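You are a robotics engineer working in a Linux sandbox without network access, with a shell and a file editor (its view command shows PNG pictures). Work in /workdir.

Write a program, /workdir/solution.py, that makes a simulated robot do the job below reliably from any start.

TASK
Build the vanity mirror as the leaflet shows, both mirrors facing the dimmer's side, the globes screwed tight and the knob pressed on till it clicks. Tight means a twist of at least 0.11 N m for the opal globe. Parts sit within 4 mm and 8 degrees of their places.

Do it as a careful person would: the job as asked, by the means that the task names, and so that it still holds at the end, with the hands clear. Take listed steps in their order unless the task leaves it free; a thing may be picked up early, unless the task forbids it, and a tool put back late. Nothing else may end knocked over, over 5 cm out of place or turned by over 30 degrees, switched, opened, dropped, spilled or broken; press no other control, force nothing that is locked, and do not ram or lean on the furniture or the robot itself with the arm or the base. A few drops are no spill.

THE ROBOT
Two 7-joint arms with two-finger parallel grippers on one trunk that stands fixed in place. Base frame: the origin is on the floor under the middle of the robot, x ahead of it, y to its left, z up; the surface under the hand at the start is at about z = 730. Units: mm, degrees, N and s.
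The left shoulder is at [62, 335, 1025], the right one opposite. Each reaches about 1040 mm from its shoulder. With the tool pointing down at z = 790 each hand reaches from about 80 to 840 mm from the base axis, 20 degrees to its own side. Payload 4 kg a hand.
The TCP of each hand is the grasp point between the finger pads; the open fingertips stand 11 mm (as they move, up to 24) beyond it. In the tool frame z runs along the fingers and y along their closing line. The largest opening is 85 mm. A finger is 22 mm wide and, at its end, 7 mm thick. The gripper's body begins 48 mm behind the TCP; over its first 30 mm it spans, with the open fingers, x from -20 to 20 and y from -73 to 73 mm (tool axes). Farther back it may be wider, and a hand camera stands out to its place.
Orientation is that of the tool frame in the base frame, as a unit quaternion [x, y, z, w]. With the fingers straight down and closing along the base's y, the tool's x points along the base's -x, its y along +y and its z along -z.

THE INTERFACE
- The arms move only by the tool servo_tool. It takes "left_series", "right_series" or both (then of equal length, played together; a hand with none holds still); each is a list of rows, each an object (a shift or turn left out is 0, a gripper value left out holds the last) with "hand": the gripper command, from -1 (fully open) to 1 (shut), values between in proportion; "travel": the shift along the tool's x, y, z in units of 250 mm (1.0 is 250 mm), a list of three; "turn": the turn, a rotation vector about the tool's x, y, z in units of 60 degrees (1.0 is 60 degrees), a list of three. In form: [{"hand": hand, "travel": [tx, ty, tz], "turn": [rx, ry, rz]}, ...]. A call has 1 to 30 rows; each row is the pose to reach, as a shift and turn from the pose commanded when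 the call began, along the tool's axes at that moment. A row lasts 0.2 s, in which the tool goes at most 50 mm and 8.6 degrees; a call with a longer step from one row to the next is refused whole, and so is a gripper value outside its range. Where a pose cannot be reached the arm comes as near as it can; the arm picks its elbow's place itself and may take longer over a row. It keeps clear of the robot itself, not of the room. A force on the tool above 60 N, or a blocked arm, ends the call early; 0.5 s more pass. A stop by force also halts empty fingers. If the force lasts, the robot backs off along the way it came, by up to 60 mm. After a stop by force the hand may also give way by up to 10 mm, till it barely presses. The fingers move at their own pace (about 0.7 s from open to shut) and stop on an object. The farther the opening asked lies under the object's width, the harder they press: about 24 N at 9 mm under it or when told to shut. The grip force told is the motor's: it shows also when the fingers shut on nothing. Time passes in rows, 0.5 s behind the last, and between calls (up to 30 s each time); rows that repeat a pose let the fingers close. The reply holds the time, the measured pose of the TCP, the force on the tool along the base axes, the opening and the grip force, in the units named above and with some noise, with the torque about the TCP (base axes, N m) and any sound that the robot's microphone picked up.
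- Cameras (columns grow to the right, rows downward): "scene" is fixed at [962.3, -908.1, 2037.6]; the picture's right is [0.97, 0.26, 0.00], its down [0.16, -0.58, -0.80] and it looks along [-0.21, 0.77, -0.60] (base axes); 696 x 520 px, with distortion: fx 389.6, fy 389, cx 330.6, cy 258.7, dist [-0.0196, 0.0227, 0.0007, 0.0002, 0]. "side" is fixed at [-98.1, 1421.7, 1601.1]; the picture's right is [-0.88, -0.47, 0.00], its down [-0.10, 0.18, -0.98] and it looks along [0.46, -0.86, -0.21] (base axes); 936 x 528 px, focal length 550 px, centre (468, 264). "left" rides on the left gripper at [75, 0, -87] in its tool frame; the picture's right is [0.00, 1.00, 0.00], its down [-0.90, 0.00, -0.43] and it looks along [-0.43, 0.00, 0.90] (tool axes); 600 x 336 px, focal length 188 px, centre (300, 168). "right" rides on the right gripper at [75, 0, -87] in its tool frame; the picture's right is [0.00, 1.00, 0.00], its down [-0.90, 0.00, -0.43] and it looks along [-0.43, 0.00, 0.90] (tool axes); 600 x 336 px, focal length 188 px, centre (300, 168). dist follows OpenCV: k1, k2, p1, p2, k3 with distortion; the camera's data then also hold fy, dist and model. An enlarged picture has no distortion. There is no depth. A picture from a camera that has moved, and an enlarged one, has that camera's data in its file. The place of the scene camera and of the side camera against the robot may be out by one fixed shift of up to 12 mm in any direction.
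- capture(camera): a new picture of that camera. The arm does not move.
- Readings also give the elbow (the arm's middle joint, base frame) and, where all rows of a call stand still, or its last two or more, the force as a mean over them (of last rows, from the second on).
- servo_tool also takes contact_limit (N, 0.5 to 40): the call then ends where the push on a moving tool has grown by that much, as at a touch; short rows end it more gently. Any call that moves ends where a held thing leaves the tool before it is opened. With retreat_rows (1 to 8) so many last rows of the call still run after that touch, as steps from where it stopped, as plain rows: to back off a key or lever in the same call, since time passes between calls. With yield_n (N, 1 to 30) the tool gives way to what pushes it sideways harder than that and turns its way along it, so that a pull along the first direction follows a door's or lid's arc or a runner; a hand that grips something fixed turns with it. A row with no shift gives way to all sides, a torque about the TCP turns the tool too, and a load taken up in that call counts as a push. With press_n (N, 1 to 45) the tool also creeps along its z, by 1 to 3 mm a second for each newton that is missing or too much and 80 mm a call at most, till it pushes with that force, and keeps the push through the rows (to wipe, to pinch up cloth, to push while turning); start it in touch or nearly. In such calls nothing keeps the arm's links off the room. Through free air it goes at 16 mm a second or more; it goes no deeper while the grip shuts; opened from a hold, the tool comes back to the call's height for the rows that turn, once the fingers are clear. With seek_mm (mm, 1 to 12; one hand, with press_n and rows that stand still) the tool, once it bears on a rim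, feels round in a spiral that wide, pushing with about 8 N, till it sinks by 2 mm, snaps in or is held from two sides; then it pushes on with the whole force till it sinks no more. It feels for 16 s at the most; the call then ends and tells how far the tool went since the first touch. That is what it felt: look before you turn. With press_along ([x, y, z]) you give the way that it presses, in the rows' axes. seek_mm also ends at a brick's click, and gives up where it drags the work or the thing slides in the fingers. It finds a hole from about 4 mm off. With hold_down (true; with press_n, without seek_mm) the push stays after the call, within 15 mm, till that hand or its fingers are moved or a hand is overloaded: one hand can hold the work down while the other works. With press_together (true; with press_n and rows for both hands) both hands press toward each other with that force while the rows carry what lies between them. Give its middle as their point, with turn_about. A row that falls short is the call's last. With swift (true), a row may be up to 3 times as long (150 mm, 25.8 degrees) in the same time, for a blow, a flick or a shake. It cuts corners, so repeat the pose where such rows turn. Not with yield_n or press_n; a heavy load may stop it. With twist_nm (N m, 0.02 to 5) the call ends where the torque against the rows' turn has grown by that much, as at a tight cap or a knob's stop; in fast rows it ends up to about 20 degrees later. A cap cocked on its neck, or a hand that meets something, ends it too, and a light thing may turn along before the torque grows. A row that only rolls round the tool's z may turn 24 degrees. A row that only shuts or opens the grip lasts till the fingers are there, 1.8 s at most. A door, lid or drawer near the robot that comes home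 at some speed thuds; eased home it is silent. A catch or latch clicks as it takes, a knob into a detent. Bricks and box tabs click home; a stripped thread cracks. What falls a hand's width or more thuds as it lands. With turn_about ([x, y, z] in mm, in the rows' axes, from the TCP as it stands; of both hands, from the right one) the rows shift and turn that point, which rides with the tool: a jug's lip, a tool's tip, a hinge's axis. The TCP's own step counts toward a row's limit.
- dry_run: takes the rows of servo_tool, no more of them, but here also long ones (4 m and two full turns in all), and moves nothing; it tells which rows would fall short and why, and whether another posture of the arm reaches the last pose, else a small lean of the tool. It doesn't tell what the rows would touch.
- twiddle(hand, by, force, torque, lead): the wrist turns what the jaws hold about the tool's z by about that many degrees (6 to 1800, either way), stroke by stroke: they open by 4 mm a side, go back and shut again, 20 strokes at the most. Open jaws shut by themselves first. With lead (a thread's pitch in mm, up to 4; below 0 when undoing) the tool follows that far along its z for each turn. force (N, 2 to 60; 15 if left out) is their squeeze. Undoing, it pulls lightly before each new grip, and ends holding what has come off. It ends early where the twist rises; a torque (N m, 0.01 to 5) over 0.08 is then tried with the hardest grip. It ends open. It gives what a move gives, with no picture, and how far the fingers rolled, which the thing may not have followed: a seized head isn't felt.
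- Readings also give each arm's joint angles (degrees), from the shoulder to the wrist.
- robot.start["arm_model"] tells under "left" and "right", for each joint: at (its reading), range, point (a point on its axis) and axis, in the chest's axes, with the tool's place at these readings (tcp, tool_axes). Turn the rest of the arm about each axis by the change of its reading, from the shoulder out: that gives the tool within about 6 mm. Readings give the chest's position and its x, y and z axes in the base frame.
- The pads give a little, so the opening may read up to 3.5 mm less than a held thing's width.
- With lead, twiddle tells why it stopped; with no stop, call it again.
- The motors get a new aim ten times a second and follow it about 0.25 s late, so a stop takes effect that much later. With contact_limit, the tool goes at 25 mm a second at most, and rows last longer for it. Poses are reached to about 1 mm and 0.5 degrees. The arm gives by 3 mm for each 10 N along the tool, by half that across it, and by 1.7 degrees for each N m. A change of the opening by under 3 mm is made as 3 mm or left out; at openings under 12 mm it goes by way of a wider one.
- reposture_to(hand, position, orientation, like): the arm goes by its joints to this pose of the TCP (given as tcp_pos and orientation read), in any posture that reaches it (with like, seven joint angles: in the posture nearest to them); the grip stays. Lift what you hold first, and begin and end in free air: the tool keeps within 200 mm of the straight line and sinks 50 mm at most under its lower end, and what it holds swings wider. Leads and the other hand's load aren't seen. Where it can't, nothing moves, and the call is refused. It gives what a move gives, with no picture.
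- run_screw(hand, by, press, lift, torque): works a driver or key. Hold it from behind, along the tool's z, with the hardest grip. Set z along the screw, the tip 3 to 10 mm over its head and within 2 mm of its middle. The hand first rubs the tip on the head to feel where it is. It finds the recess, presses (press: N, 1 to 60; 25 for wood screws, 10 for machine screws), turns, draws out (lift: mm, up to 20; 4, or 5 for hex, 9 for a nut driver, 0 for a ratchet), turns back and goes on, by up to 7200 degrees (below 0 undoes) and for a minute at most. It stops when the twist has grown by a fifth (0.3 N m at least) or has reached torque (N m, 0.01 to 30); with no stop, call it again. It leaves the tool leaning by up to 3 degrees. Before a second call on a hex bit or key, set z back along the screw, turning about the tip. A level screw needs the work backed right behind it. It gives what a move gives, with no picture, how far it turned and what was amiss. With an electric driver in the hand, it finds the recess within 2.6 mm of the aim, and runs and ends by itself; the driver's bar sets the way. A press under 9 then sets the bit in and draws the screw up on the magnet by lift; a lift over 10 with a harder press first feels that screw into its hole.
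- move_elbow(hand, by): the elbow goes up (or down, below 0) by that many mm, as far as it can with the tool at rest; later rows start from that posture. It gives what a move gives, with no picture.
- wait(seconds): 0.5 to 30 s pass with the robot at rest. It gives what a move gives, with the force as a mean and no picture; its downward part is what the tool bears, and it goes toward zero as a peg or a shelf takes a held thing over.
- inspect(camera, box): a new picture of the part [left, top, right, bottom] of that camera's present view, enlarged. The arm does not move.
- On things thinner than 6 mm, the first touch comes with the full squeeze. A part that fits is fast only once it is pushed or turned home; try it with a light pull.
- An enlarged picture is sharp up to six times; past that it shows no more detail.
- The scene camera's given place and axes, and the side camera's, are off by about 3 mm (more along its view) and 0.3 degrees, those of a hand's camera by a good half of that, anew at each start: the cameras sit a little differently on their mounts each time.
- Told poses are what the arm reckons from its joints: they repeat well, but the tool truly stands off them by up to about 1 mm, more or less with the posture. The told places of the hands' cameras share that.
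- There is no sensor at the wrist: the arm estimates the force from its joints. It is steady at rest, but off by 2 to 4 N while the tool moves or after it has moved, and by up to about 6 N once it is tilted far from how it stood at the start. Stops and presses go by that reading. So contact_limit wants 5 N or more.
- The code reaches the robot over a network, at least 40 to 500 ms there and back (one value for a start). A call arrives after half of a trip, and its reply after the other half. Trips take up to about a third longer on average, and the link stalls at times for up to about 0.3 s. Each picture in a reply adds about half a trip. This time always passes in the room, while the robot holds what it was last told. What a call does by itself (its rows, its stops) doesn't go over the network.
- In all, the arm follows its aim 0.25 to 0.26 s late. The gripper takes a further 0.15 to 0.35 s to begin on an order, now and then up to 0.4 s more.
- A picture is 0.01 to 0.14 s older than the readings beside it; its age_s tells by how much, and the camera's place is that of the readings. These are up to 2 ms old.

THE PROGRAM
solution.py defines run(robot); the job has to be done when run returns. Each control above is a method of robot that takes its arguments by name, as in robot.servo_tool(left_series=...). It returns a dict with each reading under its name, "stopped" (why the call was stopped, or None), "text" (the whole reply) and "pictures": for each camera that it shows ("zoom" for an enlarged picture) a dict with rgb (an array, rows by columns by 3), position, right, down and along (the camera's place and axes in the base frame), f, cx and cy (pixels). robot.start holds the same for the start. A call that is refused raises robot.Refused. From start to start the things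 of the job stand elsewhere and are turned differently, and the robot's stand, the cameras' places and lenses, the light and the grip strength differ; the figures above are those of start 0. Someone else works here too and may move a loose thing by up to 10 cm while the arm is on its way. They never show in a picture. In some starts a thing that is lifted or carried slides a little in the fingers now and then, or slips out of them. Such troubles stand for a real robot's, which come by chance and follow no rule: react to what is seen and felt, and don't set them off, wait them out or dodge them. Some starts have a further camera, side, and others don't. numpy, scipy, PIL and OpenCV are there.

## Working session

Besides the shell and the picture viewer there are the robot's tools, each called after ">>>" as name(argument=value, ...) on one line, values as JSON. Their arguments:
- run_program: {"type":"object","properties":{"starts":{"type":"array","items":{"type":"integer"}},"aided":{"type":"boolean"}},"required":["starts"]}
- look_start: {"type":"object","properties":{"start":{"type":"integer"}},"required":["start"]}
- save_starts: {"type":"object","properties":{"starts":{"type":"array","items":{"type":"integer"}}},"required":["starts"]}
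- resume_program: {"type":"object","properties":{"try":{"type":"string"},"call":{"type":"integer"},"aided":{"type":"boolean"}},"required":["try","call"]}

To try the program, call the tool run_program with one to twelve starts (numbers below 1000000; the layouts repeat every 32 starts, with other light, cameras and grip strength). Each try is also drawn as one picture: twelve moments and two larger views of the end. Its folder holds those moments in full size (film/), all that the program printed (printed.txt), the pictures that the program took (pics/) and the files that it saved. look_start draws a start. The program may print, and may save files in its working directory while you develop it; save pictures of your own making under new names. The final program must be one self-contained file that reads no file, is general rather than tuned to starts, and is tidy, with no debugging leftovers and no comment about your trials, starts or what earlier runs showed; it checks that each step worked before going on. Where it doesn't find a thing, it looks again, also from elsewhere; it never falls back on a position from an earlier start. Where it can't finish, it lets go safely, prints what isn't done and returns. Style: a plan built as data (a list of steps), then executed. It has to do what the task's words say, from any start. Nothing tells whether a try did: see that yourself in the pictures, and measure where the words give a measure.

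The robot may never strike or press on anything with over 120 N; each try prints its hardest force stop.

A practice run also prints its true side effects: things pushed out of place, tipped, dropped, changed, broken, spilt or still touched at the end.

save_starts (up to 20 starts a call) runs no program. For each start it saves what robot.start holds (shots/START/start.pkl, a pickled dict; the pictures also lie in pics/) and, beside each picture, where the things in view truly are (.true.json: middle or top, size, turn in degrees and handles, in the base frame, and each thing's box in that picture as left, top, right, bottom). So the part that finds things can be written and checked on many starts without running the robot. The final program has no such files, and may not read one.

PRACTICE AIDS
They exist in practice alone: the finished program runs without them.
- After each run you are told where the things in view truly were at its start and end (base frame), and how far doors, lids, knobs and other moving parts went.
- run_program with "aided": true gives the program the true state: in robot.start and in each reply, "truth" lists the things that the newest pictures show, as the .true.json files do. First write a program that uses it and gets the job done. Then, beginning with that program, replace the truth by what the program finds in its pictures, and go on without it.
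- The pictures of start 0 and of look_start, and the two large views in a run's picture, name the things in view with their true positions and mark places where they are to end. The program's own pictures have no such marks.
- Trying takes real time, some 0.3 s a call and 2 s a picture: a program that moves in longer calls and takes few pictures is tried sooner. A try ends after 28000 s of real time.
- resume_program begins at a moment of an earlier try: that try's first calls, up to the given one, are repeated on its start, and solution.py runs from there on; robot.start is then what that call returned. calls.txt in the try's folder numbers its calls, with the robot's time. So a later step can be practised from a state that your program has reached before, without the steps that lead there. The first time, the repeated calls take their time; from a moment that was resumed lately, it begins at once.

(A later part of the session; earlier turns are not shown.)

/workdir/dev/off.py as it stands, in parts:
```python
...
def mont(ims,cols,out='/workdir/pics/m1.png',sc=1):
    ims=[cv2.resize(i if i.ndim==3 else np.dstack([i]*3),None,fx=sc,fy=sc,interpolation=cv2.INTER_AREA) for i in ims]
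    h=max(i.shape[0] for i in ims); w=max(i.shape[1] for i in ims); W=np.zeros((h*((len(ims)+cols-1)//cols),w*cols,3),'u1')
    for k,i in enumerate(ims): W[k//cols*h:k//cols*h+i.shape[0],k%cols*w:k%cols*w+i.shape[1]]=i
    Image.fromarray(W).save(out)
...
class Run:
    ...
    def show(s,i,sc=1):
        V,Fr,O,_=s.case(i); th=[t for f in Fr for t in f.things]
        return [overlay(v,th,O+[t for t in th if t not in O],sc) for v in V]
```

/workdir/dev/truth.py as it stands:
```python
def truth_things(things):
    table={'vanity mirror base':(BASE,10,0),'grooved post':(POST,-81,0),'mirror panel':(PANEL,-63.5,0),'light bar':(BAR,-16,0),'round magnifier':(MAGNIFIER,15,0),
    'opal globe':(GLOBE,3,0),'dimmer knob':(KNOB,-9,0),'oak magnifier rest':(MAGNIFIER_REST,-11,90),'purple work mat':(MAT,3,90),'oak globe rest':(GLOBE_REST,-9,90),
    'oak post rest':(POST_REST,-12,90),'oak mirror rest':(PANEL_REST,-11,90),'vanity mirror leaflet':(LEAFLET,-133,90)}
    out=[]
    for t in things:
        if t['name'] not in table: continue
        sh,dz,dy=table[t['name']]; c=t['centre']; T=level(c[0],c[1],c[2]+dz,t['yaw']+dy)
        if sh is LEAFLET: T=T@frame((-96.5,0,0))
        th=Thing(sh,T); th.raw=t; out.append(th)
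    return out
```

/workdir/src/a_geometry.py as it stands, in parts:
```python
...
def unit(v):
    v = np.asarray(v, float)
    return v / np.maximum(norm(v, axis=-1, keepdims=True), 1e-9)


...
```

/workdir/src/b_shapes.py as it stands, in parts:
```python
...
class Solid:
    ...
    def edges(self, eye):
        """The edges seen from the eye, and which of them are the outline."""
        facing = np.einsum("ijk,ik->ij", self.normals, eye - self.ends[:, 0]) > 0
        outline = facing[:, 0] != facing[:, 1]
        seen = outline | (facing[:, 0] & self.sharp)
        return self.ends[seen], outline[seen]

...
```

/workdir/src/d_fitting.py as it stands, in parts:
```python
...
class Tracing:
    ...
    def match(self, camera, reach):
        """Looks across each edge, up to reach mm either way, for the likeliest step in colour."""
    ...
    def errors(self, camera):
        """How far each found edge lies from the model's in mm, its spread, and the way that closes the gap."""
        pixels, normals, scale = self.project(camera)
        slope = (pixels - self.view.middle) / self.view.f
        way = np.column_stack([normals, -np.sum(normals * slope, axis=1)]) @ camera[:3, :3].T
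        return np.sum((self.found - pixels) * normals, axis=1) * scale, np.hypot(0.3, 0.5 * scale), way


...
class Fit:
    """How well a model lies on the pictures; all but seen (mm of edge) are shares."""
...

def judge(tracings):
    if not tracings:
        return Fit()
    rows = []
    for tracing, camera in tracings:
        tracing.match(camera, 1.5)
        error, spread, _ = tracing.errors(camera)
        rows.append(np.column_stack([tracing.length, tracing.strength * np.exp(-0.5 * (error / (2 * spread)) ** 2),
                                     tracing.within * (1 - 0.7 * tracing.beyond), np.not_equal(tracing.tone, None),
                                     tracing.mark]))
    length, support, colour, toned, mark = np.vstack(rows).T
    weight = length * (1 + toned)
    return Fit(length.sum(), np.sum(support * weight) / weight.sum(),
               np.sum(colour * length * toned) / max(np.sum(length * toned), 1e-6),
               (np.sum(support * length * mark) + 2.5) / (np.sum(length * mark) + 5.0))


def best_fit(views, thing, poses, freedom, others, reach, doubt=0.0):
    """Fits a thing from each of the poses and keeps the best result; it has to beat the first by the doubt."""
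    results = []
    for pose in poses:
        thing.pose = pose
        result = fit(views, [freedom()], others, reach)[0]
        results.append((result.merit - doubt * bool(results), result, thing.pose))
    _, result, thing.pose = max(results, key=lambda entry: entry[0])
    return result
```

```bash
cd /workdir && sed -n 1,95p runs/013_start2/debug.txt | cut -c1-200 | grep -v "^[0-9]* *sight\|find" | sed -n 1,75p
```

```text
0 take_stock (call 0)
54 calibrate (call 24)
113     best#75+2 v9+8 base s8799 e0.84 m0.63 q0.81 442.1,84.6,764.6 y-13.5 t0.0 mv 1.7/180.0 T 0.1,-0.4,-0.9 y-14 t0
113     fit#77 v9+17 base s13016 e0.88 m0.66 q0.86 442.2,84.6,766.0 y-13.5 t0.0 mv 0.2/0.0 T 0.2,-0.4,0.5 y-14 t0
113     fit#77 v9+17 globe rest s5738 e0.86 m0.78 q0.83 458.5,-209.1,736.6 y0.6 t0.0 mv 2.6/0.0 T 0.5,-0.1,0.6 y-89 t0
113     fit#77 v9+17 magnifier rest s1391 e0.90 m0.86 q0.87 349.0,-240.2,736.5 y0.4 t0.0 mv 2.2/0.0 
113     fit#77 v9+17 post rest s2487 e0.87 m0.50 q0.71 342.6,309.7,736.2 y0.6 t0.0 mv 3.4/0.0 T 0.6,0.7,0.7 y-89 t0
113     fit#78 v0+9 mat s6279 e0.93 m0.50 q0.92 430.4,80.2,735.2 y0.7 t0.0 mv 1.0/0.3 T 0.4,0.2,-0.8 y-89 t0
113     fit#79 v0+9 leaflet s2924 e0.93 m0.50 q0.92 647.3,70.0,735.0 y0.0 t0.0 mv 2.1/0.0 T 0.8,0.1,4.5 y-90 t0
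113     fit#80 v0+9 light bar s2905 e0.84 m0.76 q0.77 438.5,-382.4,734.1 y5.7 t8.0 mv 2.1/0.4 T 0.7,0.4,-0.1 y6 t8
113     fit#81 v0+9 post s376 e0.61 m0.38 q0.55 345.3,345.8,740.3 y0.6 t1.5 mv 1.8/1.2 T 1.1,1.3,-0.7 y-89 t0
113     fit#82 v0+9 post s570 e0.68 m0.14 q0.63 341.9,274.7,737.6 y4.6 t0.4 mv 3.0/2.5 T 0.3,0.3,-3.4 y-179 t0
113     fit#83 v0+9 mirror panel s970 e0.92 m0.07 q0.76 497.5,361.3,742.1 y90.6 t0.4 mv 1.7/0.7 T 0.1,0.4,1.6 y-89 t0
113     fit#84 v0+9 globe s713 e0.91 m0.85 q0.89 360.1,-48.8,753.8 y-176.9 t69.7 mv 2.0/0.4 T 0.6,-0.5,1.0 y-60 t71
113     fit#85 v0+9 globe s702 e0.90 m0.86 q0.88 493.7,-57.8,753.2 y-16.1 t71.1 mv 1.3/1.6 T 0.4,0.3,0.6 y-140 t71
113     fit#86 v0+9 globe s728 e0.85 m0.80 q0.83 526.6,-174.3,754.3 y-91.2 t69.4 mv 0.9/0.4 T 0.8,0.3,1.4 y34 t71
113     fit#87 v0+9 globe s39 e0.42 m0.20 q0.33 835.1,-195.9,754.5 y8.9 t70.2 mv 0.5/1.0 T 200.6,104.0,7.8 y43 t71
113     fit#88 v0+9 magnifier s1229 e0.79 m0.54 q0.68 395.7,-211.1,792.2 y125.9 t0.6 mv 2.3/0.3 T 0.8,-0.1,0.2 y-55 t0
113     fit#89 v0+9 knob s564 e0.80 m0.50 q0.76 590.1,-215.1,735.3 y-0.5 t2.1 mv 2.3/1.8 T 0.9,0.1,-0.7 y-33 t0
113     fit#90 v0+9 panel rest s1128 e0.91 m0.50 q0.74 497.0,361.4,736.1 y-179.3 t0.0 mv 1.2/0.0 T -0.0,0.4,0.1 y-89 t0
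113 build_in (call 45) post  
113 locate_base (call 45)
118     fit#91 v17+1 base s1268 e0.90 m0.71 q0.90 442.7,85.3,766.0 y-13.5 t0.0 mv 0.8/0.0 T 0.7,0.3,0.5 y-14 t0
118   plan post [343. 345. 821.] cost 13.0 cpu 0.0 left direct lean 2 tilt 0
118   plan post [342. 274. 819.] cost 13.0 cpu 0.0 left direct lean 0 tilt 0
118 examine (call 47) post
120     best#92+3 v18+1 post s193 e0.82 m0.33 q0.78 345.6,273.0,737.5 y1.3 t0.7 mv 4.1/3.4 T 2.8,-0.4,-3.5 y-179 t0
128     best#95+5 v18+2 post s756 e0.66 m0.28 q0.57 343.4,274.6,740.6 y5.2 t0.1 mv 4.1/3.9 T 1.3,0.7,-0.4 y-179 t0
128     best#100+4 v18+2 post s572 e0.81 m0.81 q0.69 344.0,274.0,741.1 y-177.9 t0.5 mv 1.0/176.9 T 1.5,0.5,0.1 y-179 t0
128   plan post [343. 275. 822.] cost 13.0 cpu 0.0 left direct lean 1 tilt 0
128 pick_up (call 52) post 
148     fit#104 v20+1 post s206 e0.81 m0.88 q0.66 343.4,273.6,741.1 y-179.0 t0.4 mv 0.7/1.2 T 1.3,0.1,0.1 y-179 t0
153     fit#105 v21+1 post s236 e0.83 m0.88 q0.76 343.3,273.3,741.0 y-179.0 t0.3 mv 0.3/0.1 T 1.3,-0.2,0.0 y-179 t0
158 put_down (call 63) left 
165     best#106+5 v22+3 post s1144 e0.65 m0.72 q0.52 350.9,128.3,800.6 y-11.8 t0.5 mv 2.3/2.1 T -0.5,-0.2,-0.4 y-14 t0
165     best#111+29 v22+3 post s1157 e0.72 m0.69 q0.61 351.0,128.2,800.5 y-10.6 t0.4 mv 0.1/1.3 T -0.4,-0.4,-0.5 y-14 t0
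165     fit#140 v22+3 post s1161 e0.73 m0.71 q0.61 350.9,128.2,800.6 y-10.5 t0.4 mv 0.1/0.1 T -0.5,-0.4,-0.4 y-14 t0
165     fit#140 v22+3 base s2009 e0.86 m0.73 q0.84 441.6,84.1,765.8 y-13.6 t0.0 mv 1.7/0.1 T -0.4,-0.9,0.3 y-14 t0
172     best#141+5 v25+3 post s1135 e0.66 m0.76 q0.50 346.7,122.5,774.6 y-12.5 t2.9 mv 6.9/3.2 T -0.8,-2.8,0.5 y-17 t1
172     best#146+29 v25+3 post s1137 e0.65 m0.66 q0.51 347.1,124.3,774.7 y-11.3 t2.2 mv 1.9/1.4 T -0.6,-1.9,0.6 y-17 t1
172     fit#175 v25+3 post s1126 e0.69 m0.81 q0.52 346.3,122.4,774.4 y-11.6 t2.7 mv 2.1/0.6 T -1.2,-3.1,0.3 y-17 t1
172     fit#175 v25+3 base s1840 e0.86 m0.73 q0.82 441.5,84.5,765.9 y-13.6 t0.0 mv 0.4/0.0 T -0.5,-0.5,0.4 y-14 t0
172 lower (call 73) left  
179   call 75 servo_tool {'contact_limit': 6.0} stop: stopped in row 4 (left hand): the force on the tool changed by as much as w heard: None pos [353.1, 135.2, 913.7] F [0.3, -1.2, 0.9] w 20.0 {}
181     best#176+5 v28+3 post s1254 e0.65 m0.69 q0.51 348.7,119.7,778.8 y-12.3 t3.9 mv 8.6/3.9 T -1.6,-6.9,0.6 y-19 t3
181     best#181+29 v28+3 post s1276 e0.64 m0.64 q0.51 350.4,127.7,778.5 y-10.9 t0.7 mv 8.1/3.4 T -0.7,-3.3,0.5 y-19 t3
181     fit#210 v28+3 post s1318 e0.65 m0.70 q0.53 349.5,126.6,777.6 y-10.1 t0.8 mv 1.7/0.9 T -1.3,-4.3,-0.4 y-19 t3
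181     fit#210 v28+3 base s1811 e0.83 m0.61 q0.80 441.9,84.4,765.8 y-13.6 t0.0 mv 0.4/0.0 T -0.1,-0.6,0.3 y-14 t0
188     best#211+5 v31+3 post s1279 e0.76 m0.68 q0.61 350.7,133.4,774.1 y-14.5 t1.4 mv 3.3/1.7 T -0.9,-3.5,0.1 y-23 t4
188     fit#216 v31+3 post s1091 e0.80 m0.79 q0.64 350.7,134.1,774.2 y-15.7 t1.8 mv 0.8/1.3 T -1.0,-3.4,0.2 y-23 t4
188     fit#216 v31+3 base s1778 e0.87 m0.74 q0.84 441.4,84.2,766.0 y-13.6 t0.0 mv 0.5/0.0 T -0.6,-0.8,0.5 y-14 t0
188 lower (call 84) left  
194   call 86 servo_tool {'contact_limit': 6.0} stop: stopped in row 4 (left hand): the force on the tool changed by as much as w heard: None pos [352.6, 136.4, 913.6] F [0.5, -0.4, 1.0] w 20.0 {}
195     best#217+5 v34+3 post s1100 e0.83 m0.69 q0.65 350.9,134.3,777.5 y-15.0 t2.2 mv 5.1/2.3 T 0.1,-0.7,-0.5 y-21 t2
195     best#222+29 v34+3 post s1113 e0.86 m0.73 q0.68 350.8,134.4,777.2 y-16.5 t2.3 mv 0.4/1.5 T -0.0,-0.7,-0.9 y-21 t2
195     fit#251 v34+3 post s1113 e0.87 m0.78 q0.70 350.7,134.7,777.9 y-17.9 t2.2 mv 0.8/1.3 T -0.0,-0.3,-0.1 y-21 t2
195     fit#251 v34+3 base s1796 e0.90 m0.78 q0.86 441.6,84.4,765.8 y-13.6 t0.0 mv 0.3/0.0 T -0.4,-0.6,0.3 y-14 t0
202     best#252+5 v37+3 post s1143 e0.65 m0.62 q0.52 349.1,129.4,772.9 y-11.8 t0.4 mv 1.0/1.7 T 0.3,-1.1,-0.1 y-16 t0
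202     best#257+29 v37+3 post s1144 e0.71 m0.56 q0.59 349.2,129.3,772.8 y-10.7 t0.4 mv 0.2/1.1 T 0.4,-1.2,-0.2 y-16 t0
202     fit#286 v37+3 post s1146 e0.72 m0.56 q0.60 349.4,129.7,772.6 y-10.1 t0.6 mv 0.5/0.6 T 0.6,-1.2,-0.4 y-16 t0
202     fit#286 v37+3 base s1798 e0.83 m0.76 q0.78 441.5,84.5,765.9 y-13.6 t0.0 mv 0.2/0.0 T -0.5,-0.5,0.4 y-14 t0
202 lower (call 95) left  
209     best#287+5 v40+3 post s1046 e0.85 m0.70 q0.68 349.4,126.1,763.2 y-13.7 t1.1 mv 3.3/1.2 T 0.4,-2.3,-0.9 y-19 t1
209     fit#292 v40+3 post s1040 e0.86 m0.71 q0.69 349.1,125.6,763.0 y-14.2 t1.3 mv 0.6/0.5 T 0.1,-2.6,-1.0 y-19 t1
209     fit#292 v40+3 base s1828 e0.87 m0.75 q0.84 441.5,84.4,766.1 y-13.6 t0.0 mv 0.2/0.0 T -0.5,-0.6,0.6 y-14 t0
213     best#293+5 v43+3 post s1127 e0.79 m0.68 q0.61 349.9,133.3,777.4 y-15.7 t1.5 mv 7.1/3.0 T 0.3,0.3,-1.6 y-19 t1
213     best#298+29 v43+3 post s1259 e0.60 m0.67 q0.47 346.3,116.0,779.0 y-12.4 t5.9 mv 17.7/8.1 T -1.3,-6.7,-0.5 y-19 t1
213     fit#327 v43+3 post s1308 e0.61 m0.67 q0.48 346.3,117.9,778.4 y-11.2 t4.8 mv 2.0/1.6 T -1.5,-6.4,-0.9 y-19 t1
213     fit#327 v43+3 base s1893 e0.85 m0.71 q0.82 441.6,84.4,765.8 y-13.6 t0.0 mv 0.2/0.0 T -0.4,-0.6,0.3 y-14 t0
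220     best#328+5 v46+3 post s1290 e0.76 m0.72 q0.60 351.8,133.3,774.0 y-13.9 t1.8 mv 5.1/1.9 T -0.4,-3.9,-1.0 y-21 t4
220     best#333+29 v46+3 post s1104 e0.78 m0.68 q0.61 351.9,135.3,773.8 y-14.7 t2.7 mv 2.0/1.3 T -0.4,-3.3,-1.3 y-21 t4
220     fit#362 v46+3 post s1110 e0.79 m0.66 q0.63 352.0,136.1,773.5 y-15.4 t3.1 mv 0.9/0.8 T -0.4,-3.1,-1.7 y-21 t4
220     fit#362 v46+3 base s1775 e0.87 m0.67 q0.84 441.4,84.4,766.0 y-13.6 t0.0 mv 0.1/0.0 T -0.6,-0.6,0.5 y-14 t0
220 lower (call 109) left  
228   call 111 servo_tool {'contact_limit': 6.0} stop: stopped in row 4 (left hand): the force on the tool changed by as much as w heard: None pos [352.1, 136.7, 913.5] F [1.4, 0.0, 0.0] w 20.0 {}
```

```bash
cd /workdir && export PYTHONPATH=$PYTHONPATH:/workdir/dev && cat > /tmp/t3.py <<'EOF'
from off import *
R=Run('013_start2')
mont(R.show(140)[:2]+R.show(175)[:2],2)
EOF
python /tmp/t3.py
```

```text
(no output)
```

View /workdir/pics/m1.png

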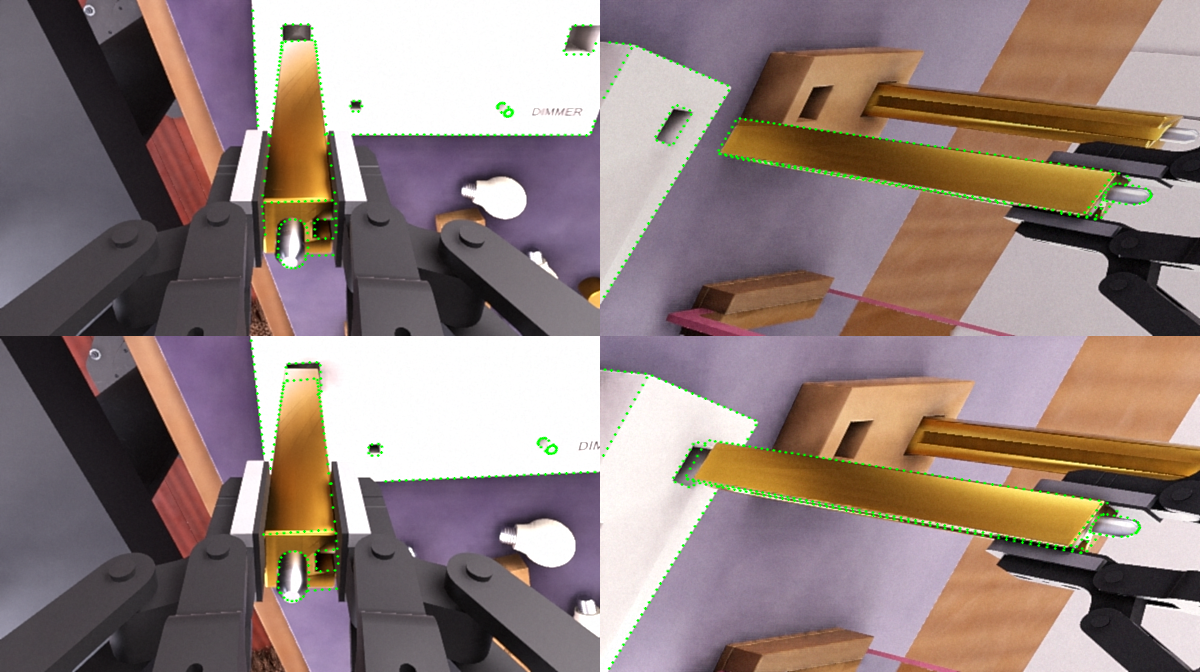

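```bash
cd /workdir && python - <<'EOF'
def sub(f,a,b,n=1):
    s=open(f).read(); assert a in s,(f,a); open(f,'w').write(s.replace(a,b,n))
sub('src/b_shapes.py','''        facing = np.einsum("ijk,ik->ij", self.normals, eye - self.ends[:, 0]) > 0
        outline = facing[:, 0] != facing[:, 1]
        seen = outline | (facing[:, 0] & self.sharp)''','''        facing = np.einsum("ijk,ik->ij", self.normals, unit(eye - self.ends.mean(axis=1)))
        outline = (facing[:, 0] > 0) != (facing[:, 1] > 0)
        seen = outline | ((facing.min(axis=1) > 0.2) & self.sharp)''')
s=open('src/d_fitting.py').read()
a=s.index('def judge('); b=s.index('def best_fit(')
s=s[:a]+'''def judge(tracings):
    """Rates a fit; short edges across a thing count for more than their length, as they alone fix it lengthwise."""
    if not tracings:
        return Fit()
    rows = []
    for tracing, camera in tracings:
        tracing.match(camera, 1.5)
        error, spread, _ = tracing.errors(camera)
        way = np.abs(tracing.along).argmax(axis=1)
        rarity = 1 / np.sqrt(np.bincount(way, tracing.length)[way] + 10)
        rows.append(np.column_stack([tracing.length, rarity, tracing.strength * np.exp(-0.5 * (error / (2 * spread)) ** 2),
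                                     tracing.within * (1 - 0.7 * tracing.beyond), np.not_equal(tracing.tone, None),
                                     tracing.mark]))
    length, rarity, support, colour, toned, mark = np.vstack(rows).T
    weight = length * rarity * (1 + toned)
    return Fit(length.sum(), np.sum(support * weight) / weight.sum(),
               np.sum(colour * length * toned) / max(np.sum(length * toned), 1e-6),
               (np.sum(support * length * mark) + 2.5) / (np.sum(length * mark) + 5.0))


'''+s[b:]
open('src/d_fitting.py','w').write(s)
EOF
export PYTHONPATH=$PYTHONPATH:/workdir/dev; grep -n "put_down\|best#.*+5 v.*+3" runs/013_start0/debug.txt | cut -c1-150 | head -70
```

```text
45:136 put_down (call 63) left 
47:143     best#107+5 v22+3 post s1126 e0.87 m0.86 q0.68 409.3,43.0,800.5 y5.5 t0.1 mv 0.5/0.3 T -0.7,0.1,-0.5 y5 t0
51:146     best#113+5 v25+3 post s1121 e0.87 m0.89 q0.67 408.2,42.0,773.2 y5.2 t0.1 mv 0.7/0.2 T -0.7,-0.9,-0.8 y5 t0
56:150     best#119+5 v28+3 post s1014 e0.86 m0.85 q0.68 407.7,42.9,761.8 y5.3 t0.2 mv 0.8/0.3 T -1.1,-0.3,-0.2 y6 t0
60:154     best#125+5 v31+3 post s929 e0.84 m0.82 q0.69 408.2,42.7,743.1 y5.2 t0.4 mv 1.3/0.2 T -0.4,-0.7,-0.9 y6 t0
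79:182 put_down (call 101) left 
81:186     best#151+5 v41+3 post s1259 e0.84 m0.89 q0.72 608.1,66.9,802.4 y-175.1 t1.7 mv 5.8/2.1 T -0.2,0.5,0.3 y-175 t2
86:192     best#186+5 v44+3 post s1288 e0.86 m0.91 q0.73 608.3,62.4,774.3 y-174.8 t0.1 mv 0.6/0.2 T 0.3,0.4,0.3 y-173 t0
91:196     best#192+5 v47+3 post s1173 e0.86 m0.90 q0.75 608.5,63.2,761.5 y-174.6 t0.2 mv 2.0/0.3 T 0.5,0.9,0.5 y-173 t0
95:199     best#198+5 v50+3 post s1069 e0.84 m0.90 q0.73 608.5,63.0,744.0 y-174.4 t0.2 mv 1.6/0.4 T -0.2,1.8,0.0 y-173 t0
114:229 put_down (call 138) left 
116:234     best#222+5 v60+3 mirror panel s1678 e0.70 m0.01 q0.69 508.9,53.2,934.9 y5.2 t0.6 mv 5.9/0.8 T -0.8,0.6,0.4 y-175 t0
121:239     best#257+5 v63+3 mirror panel s1938 e0.72 m0.01 q0.71 508.6,51.7,902.5 y6.2 t0.4 mv 1.0/0.8 T -0.3,0.1,0.0 y-174 t1
126:243     best#263+5 v66+3 mirror panel s1895 e0.72 m0.00 q0.70 509.3,52.4,889.8 y5.4 t0.4 mv 0.4/0.1 T 0.0,0.1,0.3 y-175 t0
130:256     best#269+5 v69+3 mirror panel s1145 e0.58 m0.50 q0.53 510.8,53.0,759.5 y5.5 t0.5 mv 7.4/0.3 T 2.0,0.5,-6.0 y-175 t0
135:265     best#304+5 v72+3 mirror panel s1870 e0.72 m0.01 q0.71 509.2,52.0,915.4 y5.3 t0.2 mv 9.5/0.2 T 0.2,-0.2,-0.1 y-175 t0
140:271     best#339+5 v75+3 mirror panel s1938 e0.71 m0.01 q0.70 509.1,52.8,902.7 y5.4 t0.3 mv 0.6/0.2 T -0.1,0.5,0.2 y-175 t0
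145:274     best#345+5 v78+3 mirror panel s1899 e0.72 m0.01 q0.72 509.2,52.2,890.9 y5.4 t0.3 mv 0.1/0.1 T -0.0,0.4,0.4 y-175 t0
149:287     best#351+5 v81+3 mirror panel s1158 e0.57 m0.46 q0.52 510.7,52.3,759.5 y5.6 t0.2 mv 7.2/0.4 T 1.9,0.2,-6.0 y-175 t0
154:297     best#386+5 v84+3 mirror panel s2355 e0.60 m0.22 q0.53 510.2,45.4,907.9 y5.4 t3.1 mv 6.8/2.1 T 0.6,-3.2,-6.7 y-175 t0
159:302     best#421+5 v87+3 mirror panel s1939 e0.73 m0.01 q0.72 509.4,51.7,903.2 y5.3 t0.2 mv 0.4/0.1 T 0.3,-0.2,0.7 y-175 t0
164:306     best#427+5 v90+3 mirror panel s1898 e0.70 m0.00 q0.69 509.3,52.8,890.7 y5.4 t0.2 mv 0.4/0.1 T 0.1,-0.2,0.2 y-175 t0
168:318     best#433+5 v93+3 mirror panel s1129 e0.57 m0.48 q0.52 511.1,52.9,759.3 y5.6 t0.2 mv 7.0/0.4 T 2.4,-0.2,-6.2 y-175 t0
173:328     best#468+5 v96+3 mirror panel s1858 e0.71 m0.00 q0.71 510.8,52.8,915.0 y5.4 t0.2 mv 8.1/0.4 T 1.0,-0.0,-0.5 y-175 t0
178:333     best#503+5 v99+3 mirror panel s1937 e0.73 m0.01 q0.72 508.9,52.5,903.3 y5.4 t0.0 mv 0.5/0.2 T -0.0,-0.5,-0.2 y-175 t0
183:337     best#509+5 v102+3 mirror panel s1896 e0.72 m0.01 q0.71 509.3,51.7,890.5 y5.4 t0.1 mv 0.5/0.1 T -0.7,0.6,-0.0 y-175 t0
187:350     best#515+5 v105+3 mirror panel s1136 e0.56 m0.44 q0.51 510.8,51.9,759.4 y5.6 t0.2 mv 7.1/0.3 T 2.0,-0.2,-6.1 y-175 t0
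192:359     best#550+5 v108+3 mirror panel s1867 e0.71 m0.00 q0.70 511.1,50.8,913.4 y5.3 t0.3 mv 8.2/1.4 T 2.3,0.1,-0.2 y-175 t0
197:365     best#585+5 v111+3 mirror panel s1935 e0.73 m0.01 q0.73 509.2,52.0,903.0 y5.4 t0.0 mv 0.7/0.1 T 0.2,0.0,0.5 y-175 t0
202:368     best#591+5 v114+3 mirror panel s1896 e0.71 m0.01 q0.70 509.9,52.3,890.7 y5.4 t0.1 mv 0.4/0.1 T -0.1,0.2,0.2 y-175 t0
206:381     best#597+5 v117+3 mirror panel s1129 e0.57 m0.46 q0.52 511.1,52.4,759.4 y5.6 t0.4 mv 7.1/0.3 T 1.4,0.1,-6.1 y-175 t0
211:391     best#632+5 v120+3 mirror panel s2041 e0.56 m0.27 q0.49 511.4,52.0,907.3 y5.4 t0.3 mv 3.8/0.7 T 1.5,0.2,-9.2 y-175 t0
216:396     best#667+5 v123+3 mirror panel s1938 e0.73 m0.01 q0.72 509.0,51.9,902.3 y5.4 t0.1 mv 0.5/0.2 T 0.1,-0.0,0.8 y-175 t0
221:400     best#673+5 v126+3 mirror panel s1902 e0.72 m0.01 q0.70 508.1,52.3,890.7 y5.4 t0.1 mv 0.6/0.1 T -0.9,0.2,0.2 y-175 t0
225:413     best#679+5 v129+3 mirror panel s1226 e0.61 m0.49 q0.56 505.7,50.4,759.4 y5.6 t0.5 mv 7.8/0.6 T -3.2,-1.1,-6.1 y-175 t0
230:422     best#714+5 v132+3 mirror panel s2044 e0.33 m0.27 q0.26 500.9,47.5,906.9 y5.4 t1.7 mv 1.1/0.4 T -8.0,-2.6,-6.6 y-175 t0
235:428     best#749+5 v135+3 mirror panel s1935 e0.73 m0.01 q0.73 508.8,52.1,902.9 y5.4 t0.1 mv 0.5/0.1 T -0.2,0.2,0.4 y-175 t0
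240:432     best#755+5 v138+3 mirror panel s1900 e0.70 m0.01 q0.69 509.8,53.2,890.3 y5.4 t0.1 mv 0.4/0.1 T -0.1,0.2,-0.2 y-175 t0
244:444     best#761+5 v141+3 mirror panel s1166 e0.54 m0.36 q0.48 508.5,51.9,759.2 y5.7 t0.3 mv 7.0/0.4 T -1.3,-0.8,-6.3 y-175 t0
249:454     best#796+5 v144+3 mirror panel s2036 e0.36 m0.34 q0.28 495.1,50.4,907.3 y5.3 t2.3 mv 7.6/2.2 T -13.5,-1.6,-7.3 y-175 t0
252:454 !! put_down: Trouble the mirror panel is not seen well in the fingers
256:454 put_down (call 282) left 
258:468     best#830+5 v147+3 mirror panel s1430 e0.77 m0.01 q0.74 564.8,349.2,800.8 y-90.8 t0.1 mv 6.8/0.4 T -0.2,7.3,-1.7 y89 t0
263:473     best#865+5 v150+3 mirror panel s1409 e0.77 m0.02 q0.71 564.9,349.6,766.5 y-90.3 t0.1 mv 1.1/0.2 T -1.1,0.6,-0.0 y89 t0
268:477     best#871+5 v153+3 mirror panel s1305 e0.77 m0.12 q0.70 564.5,348.8,754.3 y-90.4 t0.1 mv 0.6/0.1 T -0.6,-0.1,0.8 y89 t0
272:480     best#877+5 v156+3 mirror panel s1194 e0.79 m0.05 q0.71 564.8,348.4,742.2 y-90.3 t0.0 mv 0.1/0.1 T -0.2,-0.6,1.7 y89 t0
287:512 put_down (call 320) left 
289:517     best#896+5 v164+3 mirror panel s1681 e0.91 m0.94 q0.89 506.1,52.2,933.5 y5.9 t0.6 mv 5.8/0.5 T -1.3,-0.2,1.0 y5 t0
294:522     best#931+5 v167+3 mirror panel s1976 e0.91 m0.92 q0.90 507.1,52.0,900.4 y5.6 t0.6 mv 0.3/0.4 T -0.5,0.5,-0.1 y5 t0
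299:526     best#937+5 v170+3 mirror panel s1917 e0.91 m0.92 q0.89 507.2,52.1,888.5 y5.7 t0.6 mv 0.4/0.1 T -0.4,0.6,0.0 y5 t0
303:539     best#943+5 v173+3 mirror panel s1299 e0.96 m0.98 q0.90 508.1,52.0,765.9 y5.8 t0.3 mv 0.7/0.4 T 0.3,-0.3,0.4 y5 t0
322:588 put_down (call 362) right 
324:602     best#964+5 v183+3 light bar s2428 e0.77 m0.79 q0.69 508.1,52.0,942.3 y5.4 t0.4 mv 0.6/0.4 T 1.1,0.9,0.3 y5 t0
328:606     best#970+5 v186+3 light bar s2417 e0.75 m0.78 q0.67 509.7,52.9,915.4 y5.3 t0.2 mv 1.1/0.3 T 0.7,0.9,0.4 y5 t0
333:611     best#976+5 v189+3 light bar s2380 e0.76 m0.76 q0.69 509.9,53.3,894.8 y5.4 t0.1 mv 1.0/0.1 T 0.9,1.3,0.8 y5 t0
356:644 put_down (call 397) right 
358:648     best#1005+5 v199+3 globe s400 e0.89 m0.90 q0.71 406.9,43.4,994.6 y-98.9 t1.7 mv 1.8/1.8 T 0.6,0.4,-0.4 y-109 t2
362:652     best#1011+5 v202+3 globe s385 e0.92 m0.91 q0.75 406.2,43.2,968.7 y-99.2 t0.3 mv 0.3/0.3 T 1.2,0.3,-0.4 y-111 t1
367:656     best#1017+5 v205+3 globe s356 e0.90 m0.88 q0.75 406.0,43.7,955.0 y-99.8 t0.2 mv 0.4/0.4 T 1.0,0.7,0.0 y-111 t1
397:801 put_down (call 444) left 
399:806     best#1049+5 v219+3 globe s389 e0.62 m0.73 q0.45 473.1,49.2,996.5 y-174.4 t0.4 mv 0.8/0.4 T -0.8,0.2,0.5 y176 t1
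404:812     best#1084+5 v222+3 globe s367 e0.65 m0.81 q0.49 472.3,50.1,968.2 y-173.9 t1.1 mv 0.4/1.4 T -0.6,1.0,0.2 y175 t1
410:818     best#1119+5 v225+3 globe s341 e0.69 m0.88 q0.53 472.7,49.7,955.4 y-174.4 t0.5 mv 0.1/0.3 T -0.3,0.6,0.4 y174 t1
440:962 put_down (call 491) right 
442:967     best#1180+5 v239+3 globe s536 e0.85 m0.85 q0.67 542.9,56.1,997.0 y-68.3 t2.4 mv 1.9/2.6 T 0.3,1.1,-0.1 y-75 t3
446:971     best#1186+5 v242+3 globe s527 e0.83 m0.81 q0.65 544.9,55.6,968.5 y-69.1 t0.4 mv 0.2/0.8 T 0.9,1.5,0.5 y-77 t0
451:975     best#1192+5 v245+3 globe s452 e0.80 m0.81 q0.63 544.6,55.9,955.8 y-69.6 t0.4 mv 0.1/0.4 T 0.6,1.0,0.8 y-78 t1
478:1128 put_down (call 541) right 
480:1135     best#1224+5 v259+3 globe s370 e0.86 m0.93 q0.70 614.1,62.5,994.8 y155.4 t2.2 mv 1.7/2.1 T 1.1,0.8,-0.2 y-85 t1
484:1139     best#1230+5 v262+3 globe s356 e0.83 m0.93 q0.66 614.3,63.3,968.5 y155.2 t0.1 mv 0.6/0.4 T 0.3,1.3,-0.5 y-85 t2
```

```bash
cd /workdir && export PYTHONPATH=$PYTHONPATH:/workdir/dev; sed -n '16,26p;104,113p;276,286p' runs/013_start0/debug.txt | cut -c1-150; grep -A8 "examine.*knob" runs/013_start0/debug.txt | head -6| cut -c1-150; grep "twiddle" runs/013_start0/debug.txt | cut -c1-260 | head -4;  cat > /tmp/t3.py <<'EOF'
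from off import *
R=Run('013_start0')
mont(R.show(218)+R.show(1049)[:2],2)
EOF
python /tmp/t3.py
```

```text
97     fit#78 v9+17 globe rest s7546 e0.91 m0.71 q0.89 514.4,-219.3,736.1 y-0.6 t0.0 mv 2.8/0.2 T 1.4,0.7,0.1 y-91 t0
97     fit#78 v9+17 magnifier rest s1706 e0.91 m0.87 q0.85 404.2,-248.2,736.1 y-0.5 t0.0 mv 2.7/0.2 
97     fit#78 v9+17 post rest s2101 e0.94 m0.50 q0.79 409.8,302.3,736.3 y-0.5 t0.0 mv 0.7/0.1 T -0.2,1.3,0.8 y-91 t0
97     fit#79 v0+9 mat s5853 e0.96 m0.50 q0.94 492.9,70.8,734.7 y-0.6 t0.0 mv 1.5/0.0 T 0.9,0.8,-1.3 y-91 t0
97     fit#80 v0+9 leaflet s1957 e0.93 m0.50 q0.92 694.7,69.4,735.1 y0.7 t0.0 mv 2.4/0.2 T 1.2,1.7,4.6 y-89 t0
97     fit#81 v0+9 light bar s2954 e0.86 m0.78 q0.83 685.5,-277.4,734.4 y54.0 t2.1 mv 1.2/0.4 T 2.0,0.8,-0.6 y54 t3
97     fit#82 v0+9 post s1211 e0.69 m0.24 q0.63 409.3,267.0,736.0 y0.4 t0.6 mv 3.6/1.6 T -0.4,0.2,-5.0 y179 t0
97     fit#83 v0+9 post s629 e0.67 m0.29 q0.60 411.1,335.3,742.7 y3.3 t0.7 mv 3.2/1.8 T 0.1,0.2,1.7 y-91 t0
97     fit#84 v0+9 mirror panel s1714 e0.82 m0.05 q0.68 565.6,350.3,741.6 y89.4 t0.1 mv 0.5/0.1 T -0.4,1.2,1.1 y-91 t0
97     fit#85 v0+9 globe s429 e0.87 m0.80 q0.85 446.9,-290.7,756.0 y-85.4 t68.3 mv 2.5/1.6 T 2.3,0.7,3.0 y-165 t71
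97     fit#86 v0+9 globe s334 e0.91 m0.85 q0.89 414.3,-351.9,755.9 y86.8 t69.3 mv 2.8/0.8 T 1.8,0.6,3.0 y-67 t70
205 locate_base (call 123)
211     fit#209 v55+1 base s1641 e0.93 m0.80 q0.90 510.0,30.2,766.1 y5.3 t0.1 mv 0.8/0.1 T 0.0,0.2,0.6 y5 t0
211 examine (call 126) mirror panel
214     best#210+3 v56+1 mirror panel s579 e0.93 m0.50 q0.64 565.8,349.9,741.4 y89.4 t0.5 mv 0.5/0.4 T -0.1,0.4,0.9 y-91 t0
216     best#213+5 v56+2 mirror panel s1174 e0.77 m0.50 q0.63 565.7,349.2,735.3 y89.4 t0.1 mv 6.1/0.4 T -0.2,0.2,-5.2 y-91 t0
216     best#218+2 v56+2 mirror panel s1174 e0.77 m0.50 q0.62 565.7,349.2,735.2 y89.4 t0.1 mv 0.1/0.0 T -0.1,0.2,-5.3 y-91 t0
216   plan mirror panel [566. 349. 799.] cost 0.0 cpu 0.0 left direct lean 0 tilt 0
216 pick_up (call 130) mirror panel 
221     fit#220 v58+1 mirror panel s375 e0.95 m0.50 q0.57 565.6,349.0,735.2 y89.4 t0.1 mv 0.2/0.0 T -0.3,-0.0,-5.3 y-91 t0
226     fit#221 v59+1 mirror panel s218 e0.92 m0.50 q0.87 565.3,348.6,735.2 y89.6 t0.1 mv 0.6/0.2 T -0.6,-0.5,-5.3 y-91 t0
484 build_in (call 304) mirror panel  
484 locate_base (call 304)
488     fit#883 v159+1 base s1892 e0.84 m0.88 q0.79 510.1,30.7,766.1 y5.4 t0.0 mv 0.8/0.1 T -0.9,0.7,0.6 y5 t0
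488 examine (call 307) mirror panel
491     best#884+3 v160+1 mirror panel s410 e0.99 m0.50 q0.74 564.9,349.1,741.6 y-90.4 t0.2 mv 0.5/0.3 T -1.1,-0.2,1.1 y89 t0
494     best#887+5 v160+2 mirror panel s1509 e0.71 m0.03 q0.63 566.9,349.5,737.2 y-90.4 t1.2 mv 4.9/1.2 T -0.4,0.5,-3.3 y89 t0
494     best#892+2 v160+2 mirror panel s1177 e0.82 m0.50 q0.73 567.0,349.5,737.1 y89.6 t1.2 mv 0.1/180.0 T -0.4,0.5,-3.4 y89 t0
494   plan mirror panel [566. 349. 801.] cost 0.0 cpu 0.0 left direct lean 1 tilt 0
494 pick_up (call 311) mirror panel 
505     fit#894 v162+1 mirror panel s374 e0.83 m0.50 q0.50 567.6,349.1,737.1 y89.5 t1.2 mv 0.8/0.1 T 0.3,0.1,-3.4 y89 t0
509     fit#895 v163+1 mirror panel s227 e0.93 m0.50 q0.92 567.9,348.5,737.2 y89.7 t1.1 mv 0.7/0.2 T 0.7,-0.5,-3.4 y89 t0
1319 examine (call 617) knob
1322     best#1288+3 v294+1 knob s109 e0.85 m0.50 q0.84 442.1,-103.1,735.9 y18.6 t2.9 mv 1.1/20.4 T 1.1,1.5,-0.1 y76 t0
1324     best#1291+5 v294+2 knob s229 e0.92 m0.50 q0.86 441.9,-102.0,734.6 y18.2 t6.0 mv 1.7/3.1 T 1.0,2.0,-1.4 y76 t0
1324     best#1296+2 v294+2 knob s223 e0.92 m0.50 q0.86 442.0,-103.9,752.4 y18.2 t173.9 mv 17.9/179.9 T 1.0,2.1,-1.5 y76 t0
1324   plan knob [ 442. -103.  743.] cost inf cpu 0.1
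1324 !! build_in: Trouble no grasp takes the knob to its place
726   call 423 twiddle {'hand': 'left', 'by': 720, 'lead': 2.0, 'torque': 0.18, 'force': 15} stop: None heard: None pos [403.7, 41.1, 959.7] F [-0.8, 1.2, -0.8] w 51.9 {'fingers rolled': 720.0, 'strokes': 5}
767   call 424 twiddle {'hand': 'left', 'by': 720, 'lead': 2.0, 'torque': 0.18, 'force': 15} stop: the twist at the wrist rose to the torque asked for heard: None pos [403.8, 42.6, 958.6] F [-0.1, 0.8, 0.0] w 51.9 {'fingers rolled': 343.0, 'strokes': 5}
883   call 468 twiddle {'hand': 'left', 'by': 720, 'lead': 2.0, 'torque': 0.18, 'force': 15} stop: None heard: None pos [473.4, 51.5, 960.7] F [-0.2, -0.2, -0.7] w 51.9 {'fingers rolled': 720.0, 'strokes': 5}
925   call 469 twiddle {'hand': 'left', 'by': 720, 'lead': 2.0, 'torque': 0.18, 'force': 15} stop: the twist at the wrist rose to the torque asked for heard: None pos [473.6, 51.1, 960.5] F [-0.2, 1.0, -1.4] w 50.8 {'fingers rolled': 356.0, 'strokes': 4}
```

View /workdir/pics/m1.png

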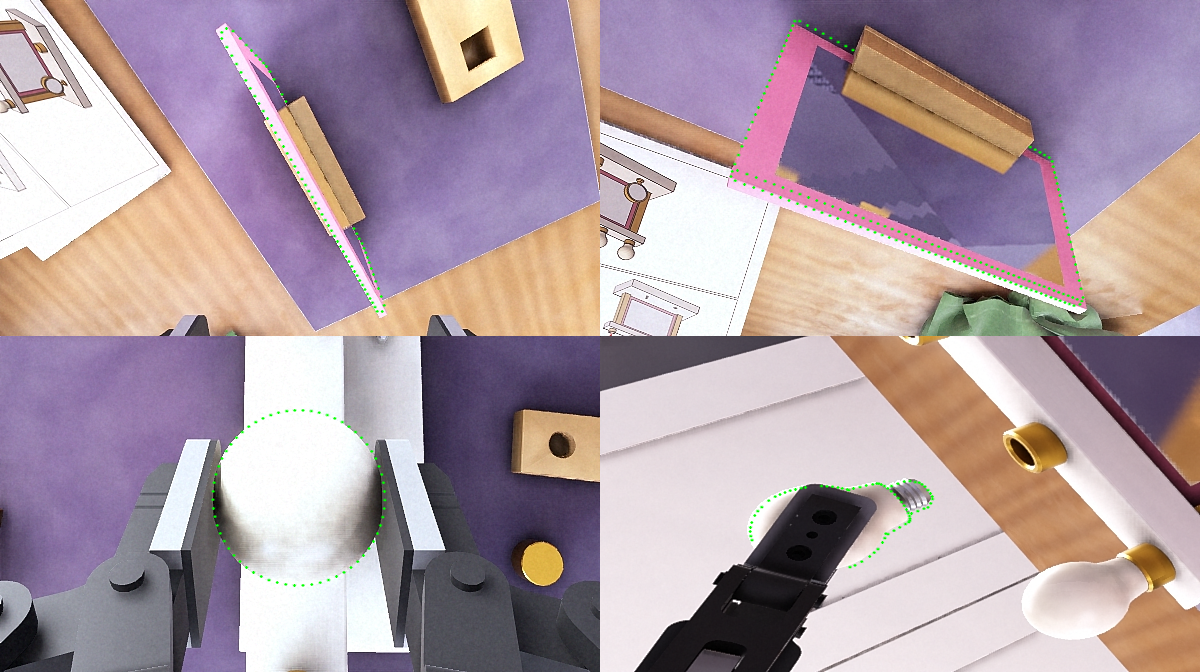

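```bash
cd /workdir && sed -n '34,44p;66,80p' runs/013_start0/debug.txt | cut -c1-150; export PYTHONPATH=$PYTHONPATH:/workdir/dev; cat > /tmp/t3.py <<'EOF'
from off import *
R=Run('013_start0')
for k in range(36,44):
    print(k,[ (t['centre'],t['yaw'],t['tilt']) for t in R.V[k].truth if t['name'] in('oak post rest','grooved post')])
mont(R.show(145)+R.show(149)+R.show(150),2)
EOF
python /tmp/t3.py
```

```text
101     fit#92 v17+1 base s1265 e0.90 m0.67 q0.90 511.5,31.3,766.0 y5.5 t0.0 mv 0.7/0.1 T 1.5,1.3,0.5 y5 t0
101   plan post [410. 266. 817.] cost 13.0 cpu 0.0 left direct lean 1 tilt 0
101   plan post [411. 336. 824.] cost 13.0 cpu 0.0 left direct lean 1 tilt 0
101 examine (call 47) post
103     best#93+3 v18+1 post s167 e0.81 m0.29 q0.74 410.4,266.1,736.0 y-0.6 t0.2 mv 1.4/1.1 T 0.4,-0.1,-5.0 y179 t0
110     best#96+5 v18+2 post s719 e0.55 m0.47 q0.46 411.5,265.5,740.6 y-1.7 t0.6 mv 4.8/1.4 T 1.6,0.4,-0.4 y179 t0
110     best#101+4 v18+2 post s536 e0.82 m0.86 q0.69 410.6,267.1,741.4 y-179.6 t0.1 mv 2.0/177.8 T 0.5,1.2,0.4 y179 t0
110   plan post [410. 267. 822.] cost 13.0 cpu 0.0 left direct lean 0 tilt 0
110 pick_up (call 52) post 
128     fit#105 v20+1 post s207 e0.85 m0.89 q0.70 410.0,266.7,741.4 y179.5 t0.1 mv 0.8/0.9 T -0.1,0.7,0.4 y179 t0
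132     fit#106 v21+1 post s239 e0.88 m0.87 q0.82 409.8,266.9,741.4 y179.7 t0.1 mv 0.3/0.2 T -0.3,0.9,0.4 y179 t0
158     fit#135 v34+2 post s778 e0.85 m0.87 q0.68 408.3,42.8,744.1 y5.6 t0.1 mv 0.1/0.0 T -0.6,-0.0,0.1 y6 t0
158     fit#135 v34+2 base s2474 e0.89 m0.83 q0.78 509.7,30.5,766.0 y5.4 t0.0 mv 0.3/0.0 T -0.3,0.5,0.5 y5 t0
158 build_in (call 86) post  
158 locate_base (call 86)
162     fit#136 v36+1 base s1403 e0.90 m0.80 q0.87 509.9,30.3,766.1 y5.4 t0.1 mv 0.3/0.1 T -0.1,0.3,0.6 y5 t0
162 examine (call 89) post
165     best#137+3 v37+1 post s194 e0.72 m0.43 q0.55 410.3,335.5,742.4 y-1.1 t0.3 mv 0.9/4.4 T -1.0,-0.3,1.4 y-91 t0
168     best#140+5 v37+2 post s526 e0.79 m0.46 q0.67 415.4,326.9,740.3 y-1.0 t3.8 mv 10.2/3.6 T 1.7,-4.3,-0.9 y-91 t0
168     best#145+4 v37+2 post s520 e0.82 m0.79 q0.69 415.4,327.0,740.6 y-91.4 t3.8 mv 0.3/90.3 T 1.7,-4.3,-0.6 y-91 t0
168   plan post [413. 332. 821.] cost 13.0 cpu 0.0 left direct lean 4 tilt 0
168 pick_up (call 93) post 
174     fit#149 v39+1 post s209 e0.55 m0.87 q0.43 415.3,329.4,740.6 y-89.8 t3.5 mv 2.4/1.6 T 1.4,-2.6,-0.6 y-91 t0
178     fit#150 v40+1 post s241 e0.60 m0.88 q0.48 415.2,332.6,740.5 y-87.9 t2.8 mv 3.2/2.2 T 1.0,-1.0,-0.6 y-91 t0
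182 put_down (call 101) left 
186 sight (call 102) left 
36 [([411.0, 336.0, 822.0], -91.0, 0), ([409.0, 43.0, 825.0], 6.0, 0), ([410.0, 301.0, 748.0], -91.0, 0)]
37 [([411.0, 336.0, 822.0], -91.0, 0), ([409.0, 43.0, 825.0], 6.0, 0), ([410.0, 301.0, 748.0], -91.0, 0)]
38 [([411.0, 336.0, 822.0], -91.0, 0), ([409.0, 43.0, 825.0], 6.0, 0), ([410.0, 301.0, 748.0], -91.0, 0)]
39 [([411.0, 336.0, 822.0], -91.0, 0), ([409.0, 43.0, 825.0], 6.0, 0), ([410.0, 301.0, 748.0], -91.0, 0)]
40 [([411.0, 336.0, 822.0], -91.0, 0), ([409.0, 43.0, 825.0], 6.0, 0), ([410.0, 301.0, 748.0], -91.0, 0)]
41 [([608.0, 64.0, 883.0], -175.0, 2), ([409.0, 43.0, 825.0], 6.0, 0), ([410.0, 296.0, 748.0], -90.0, 0)]
42 [([608.0, 64.0, 883.0], -175.0, 2), ([409.0, 43.0, 825.0], 6.0, 0), ([410.0, 296.0, 748.0], -90.0, 0)]
43 [([608.0, 64.0, 883.0], -175.0, 2), ([409.0, 43.0, 825.0], 6.0, 0), ([410.0, 296.0, 748.0], -90.0, 0)]
```

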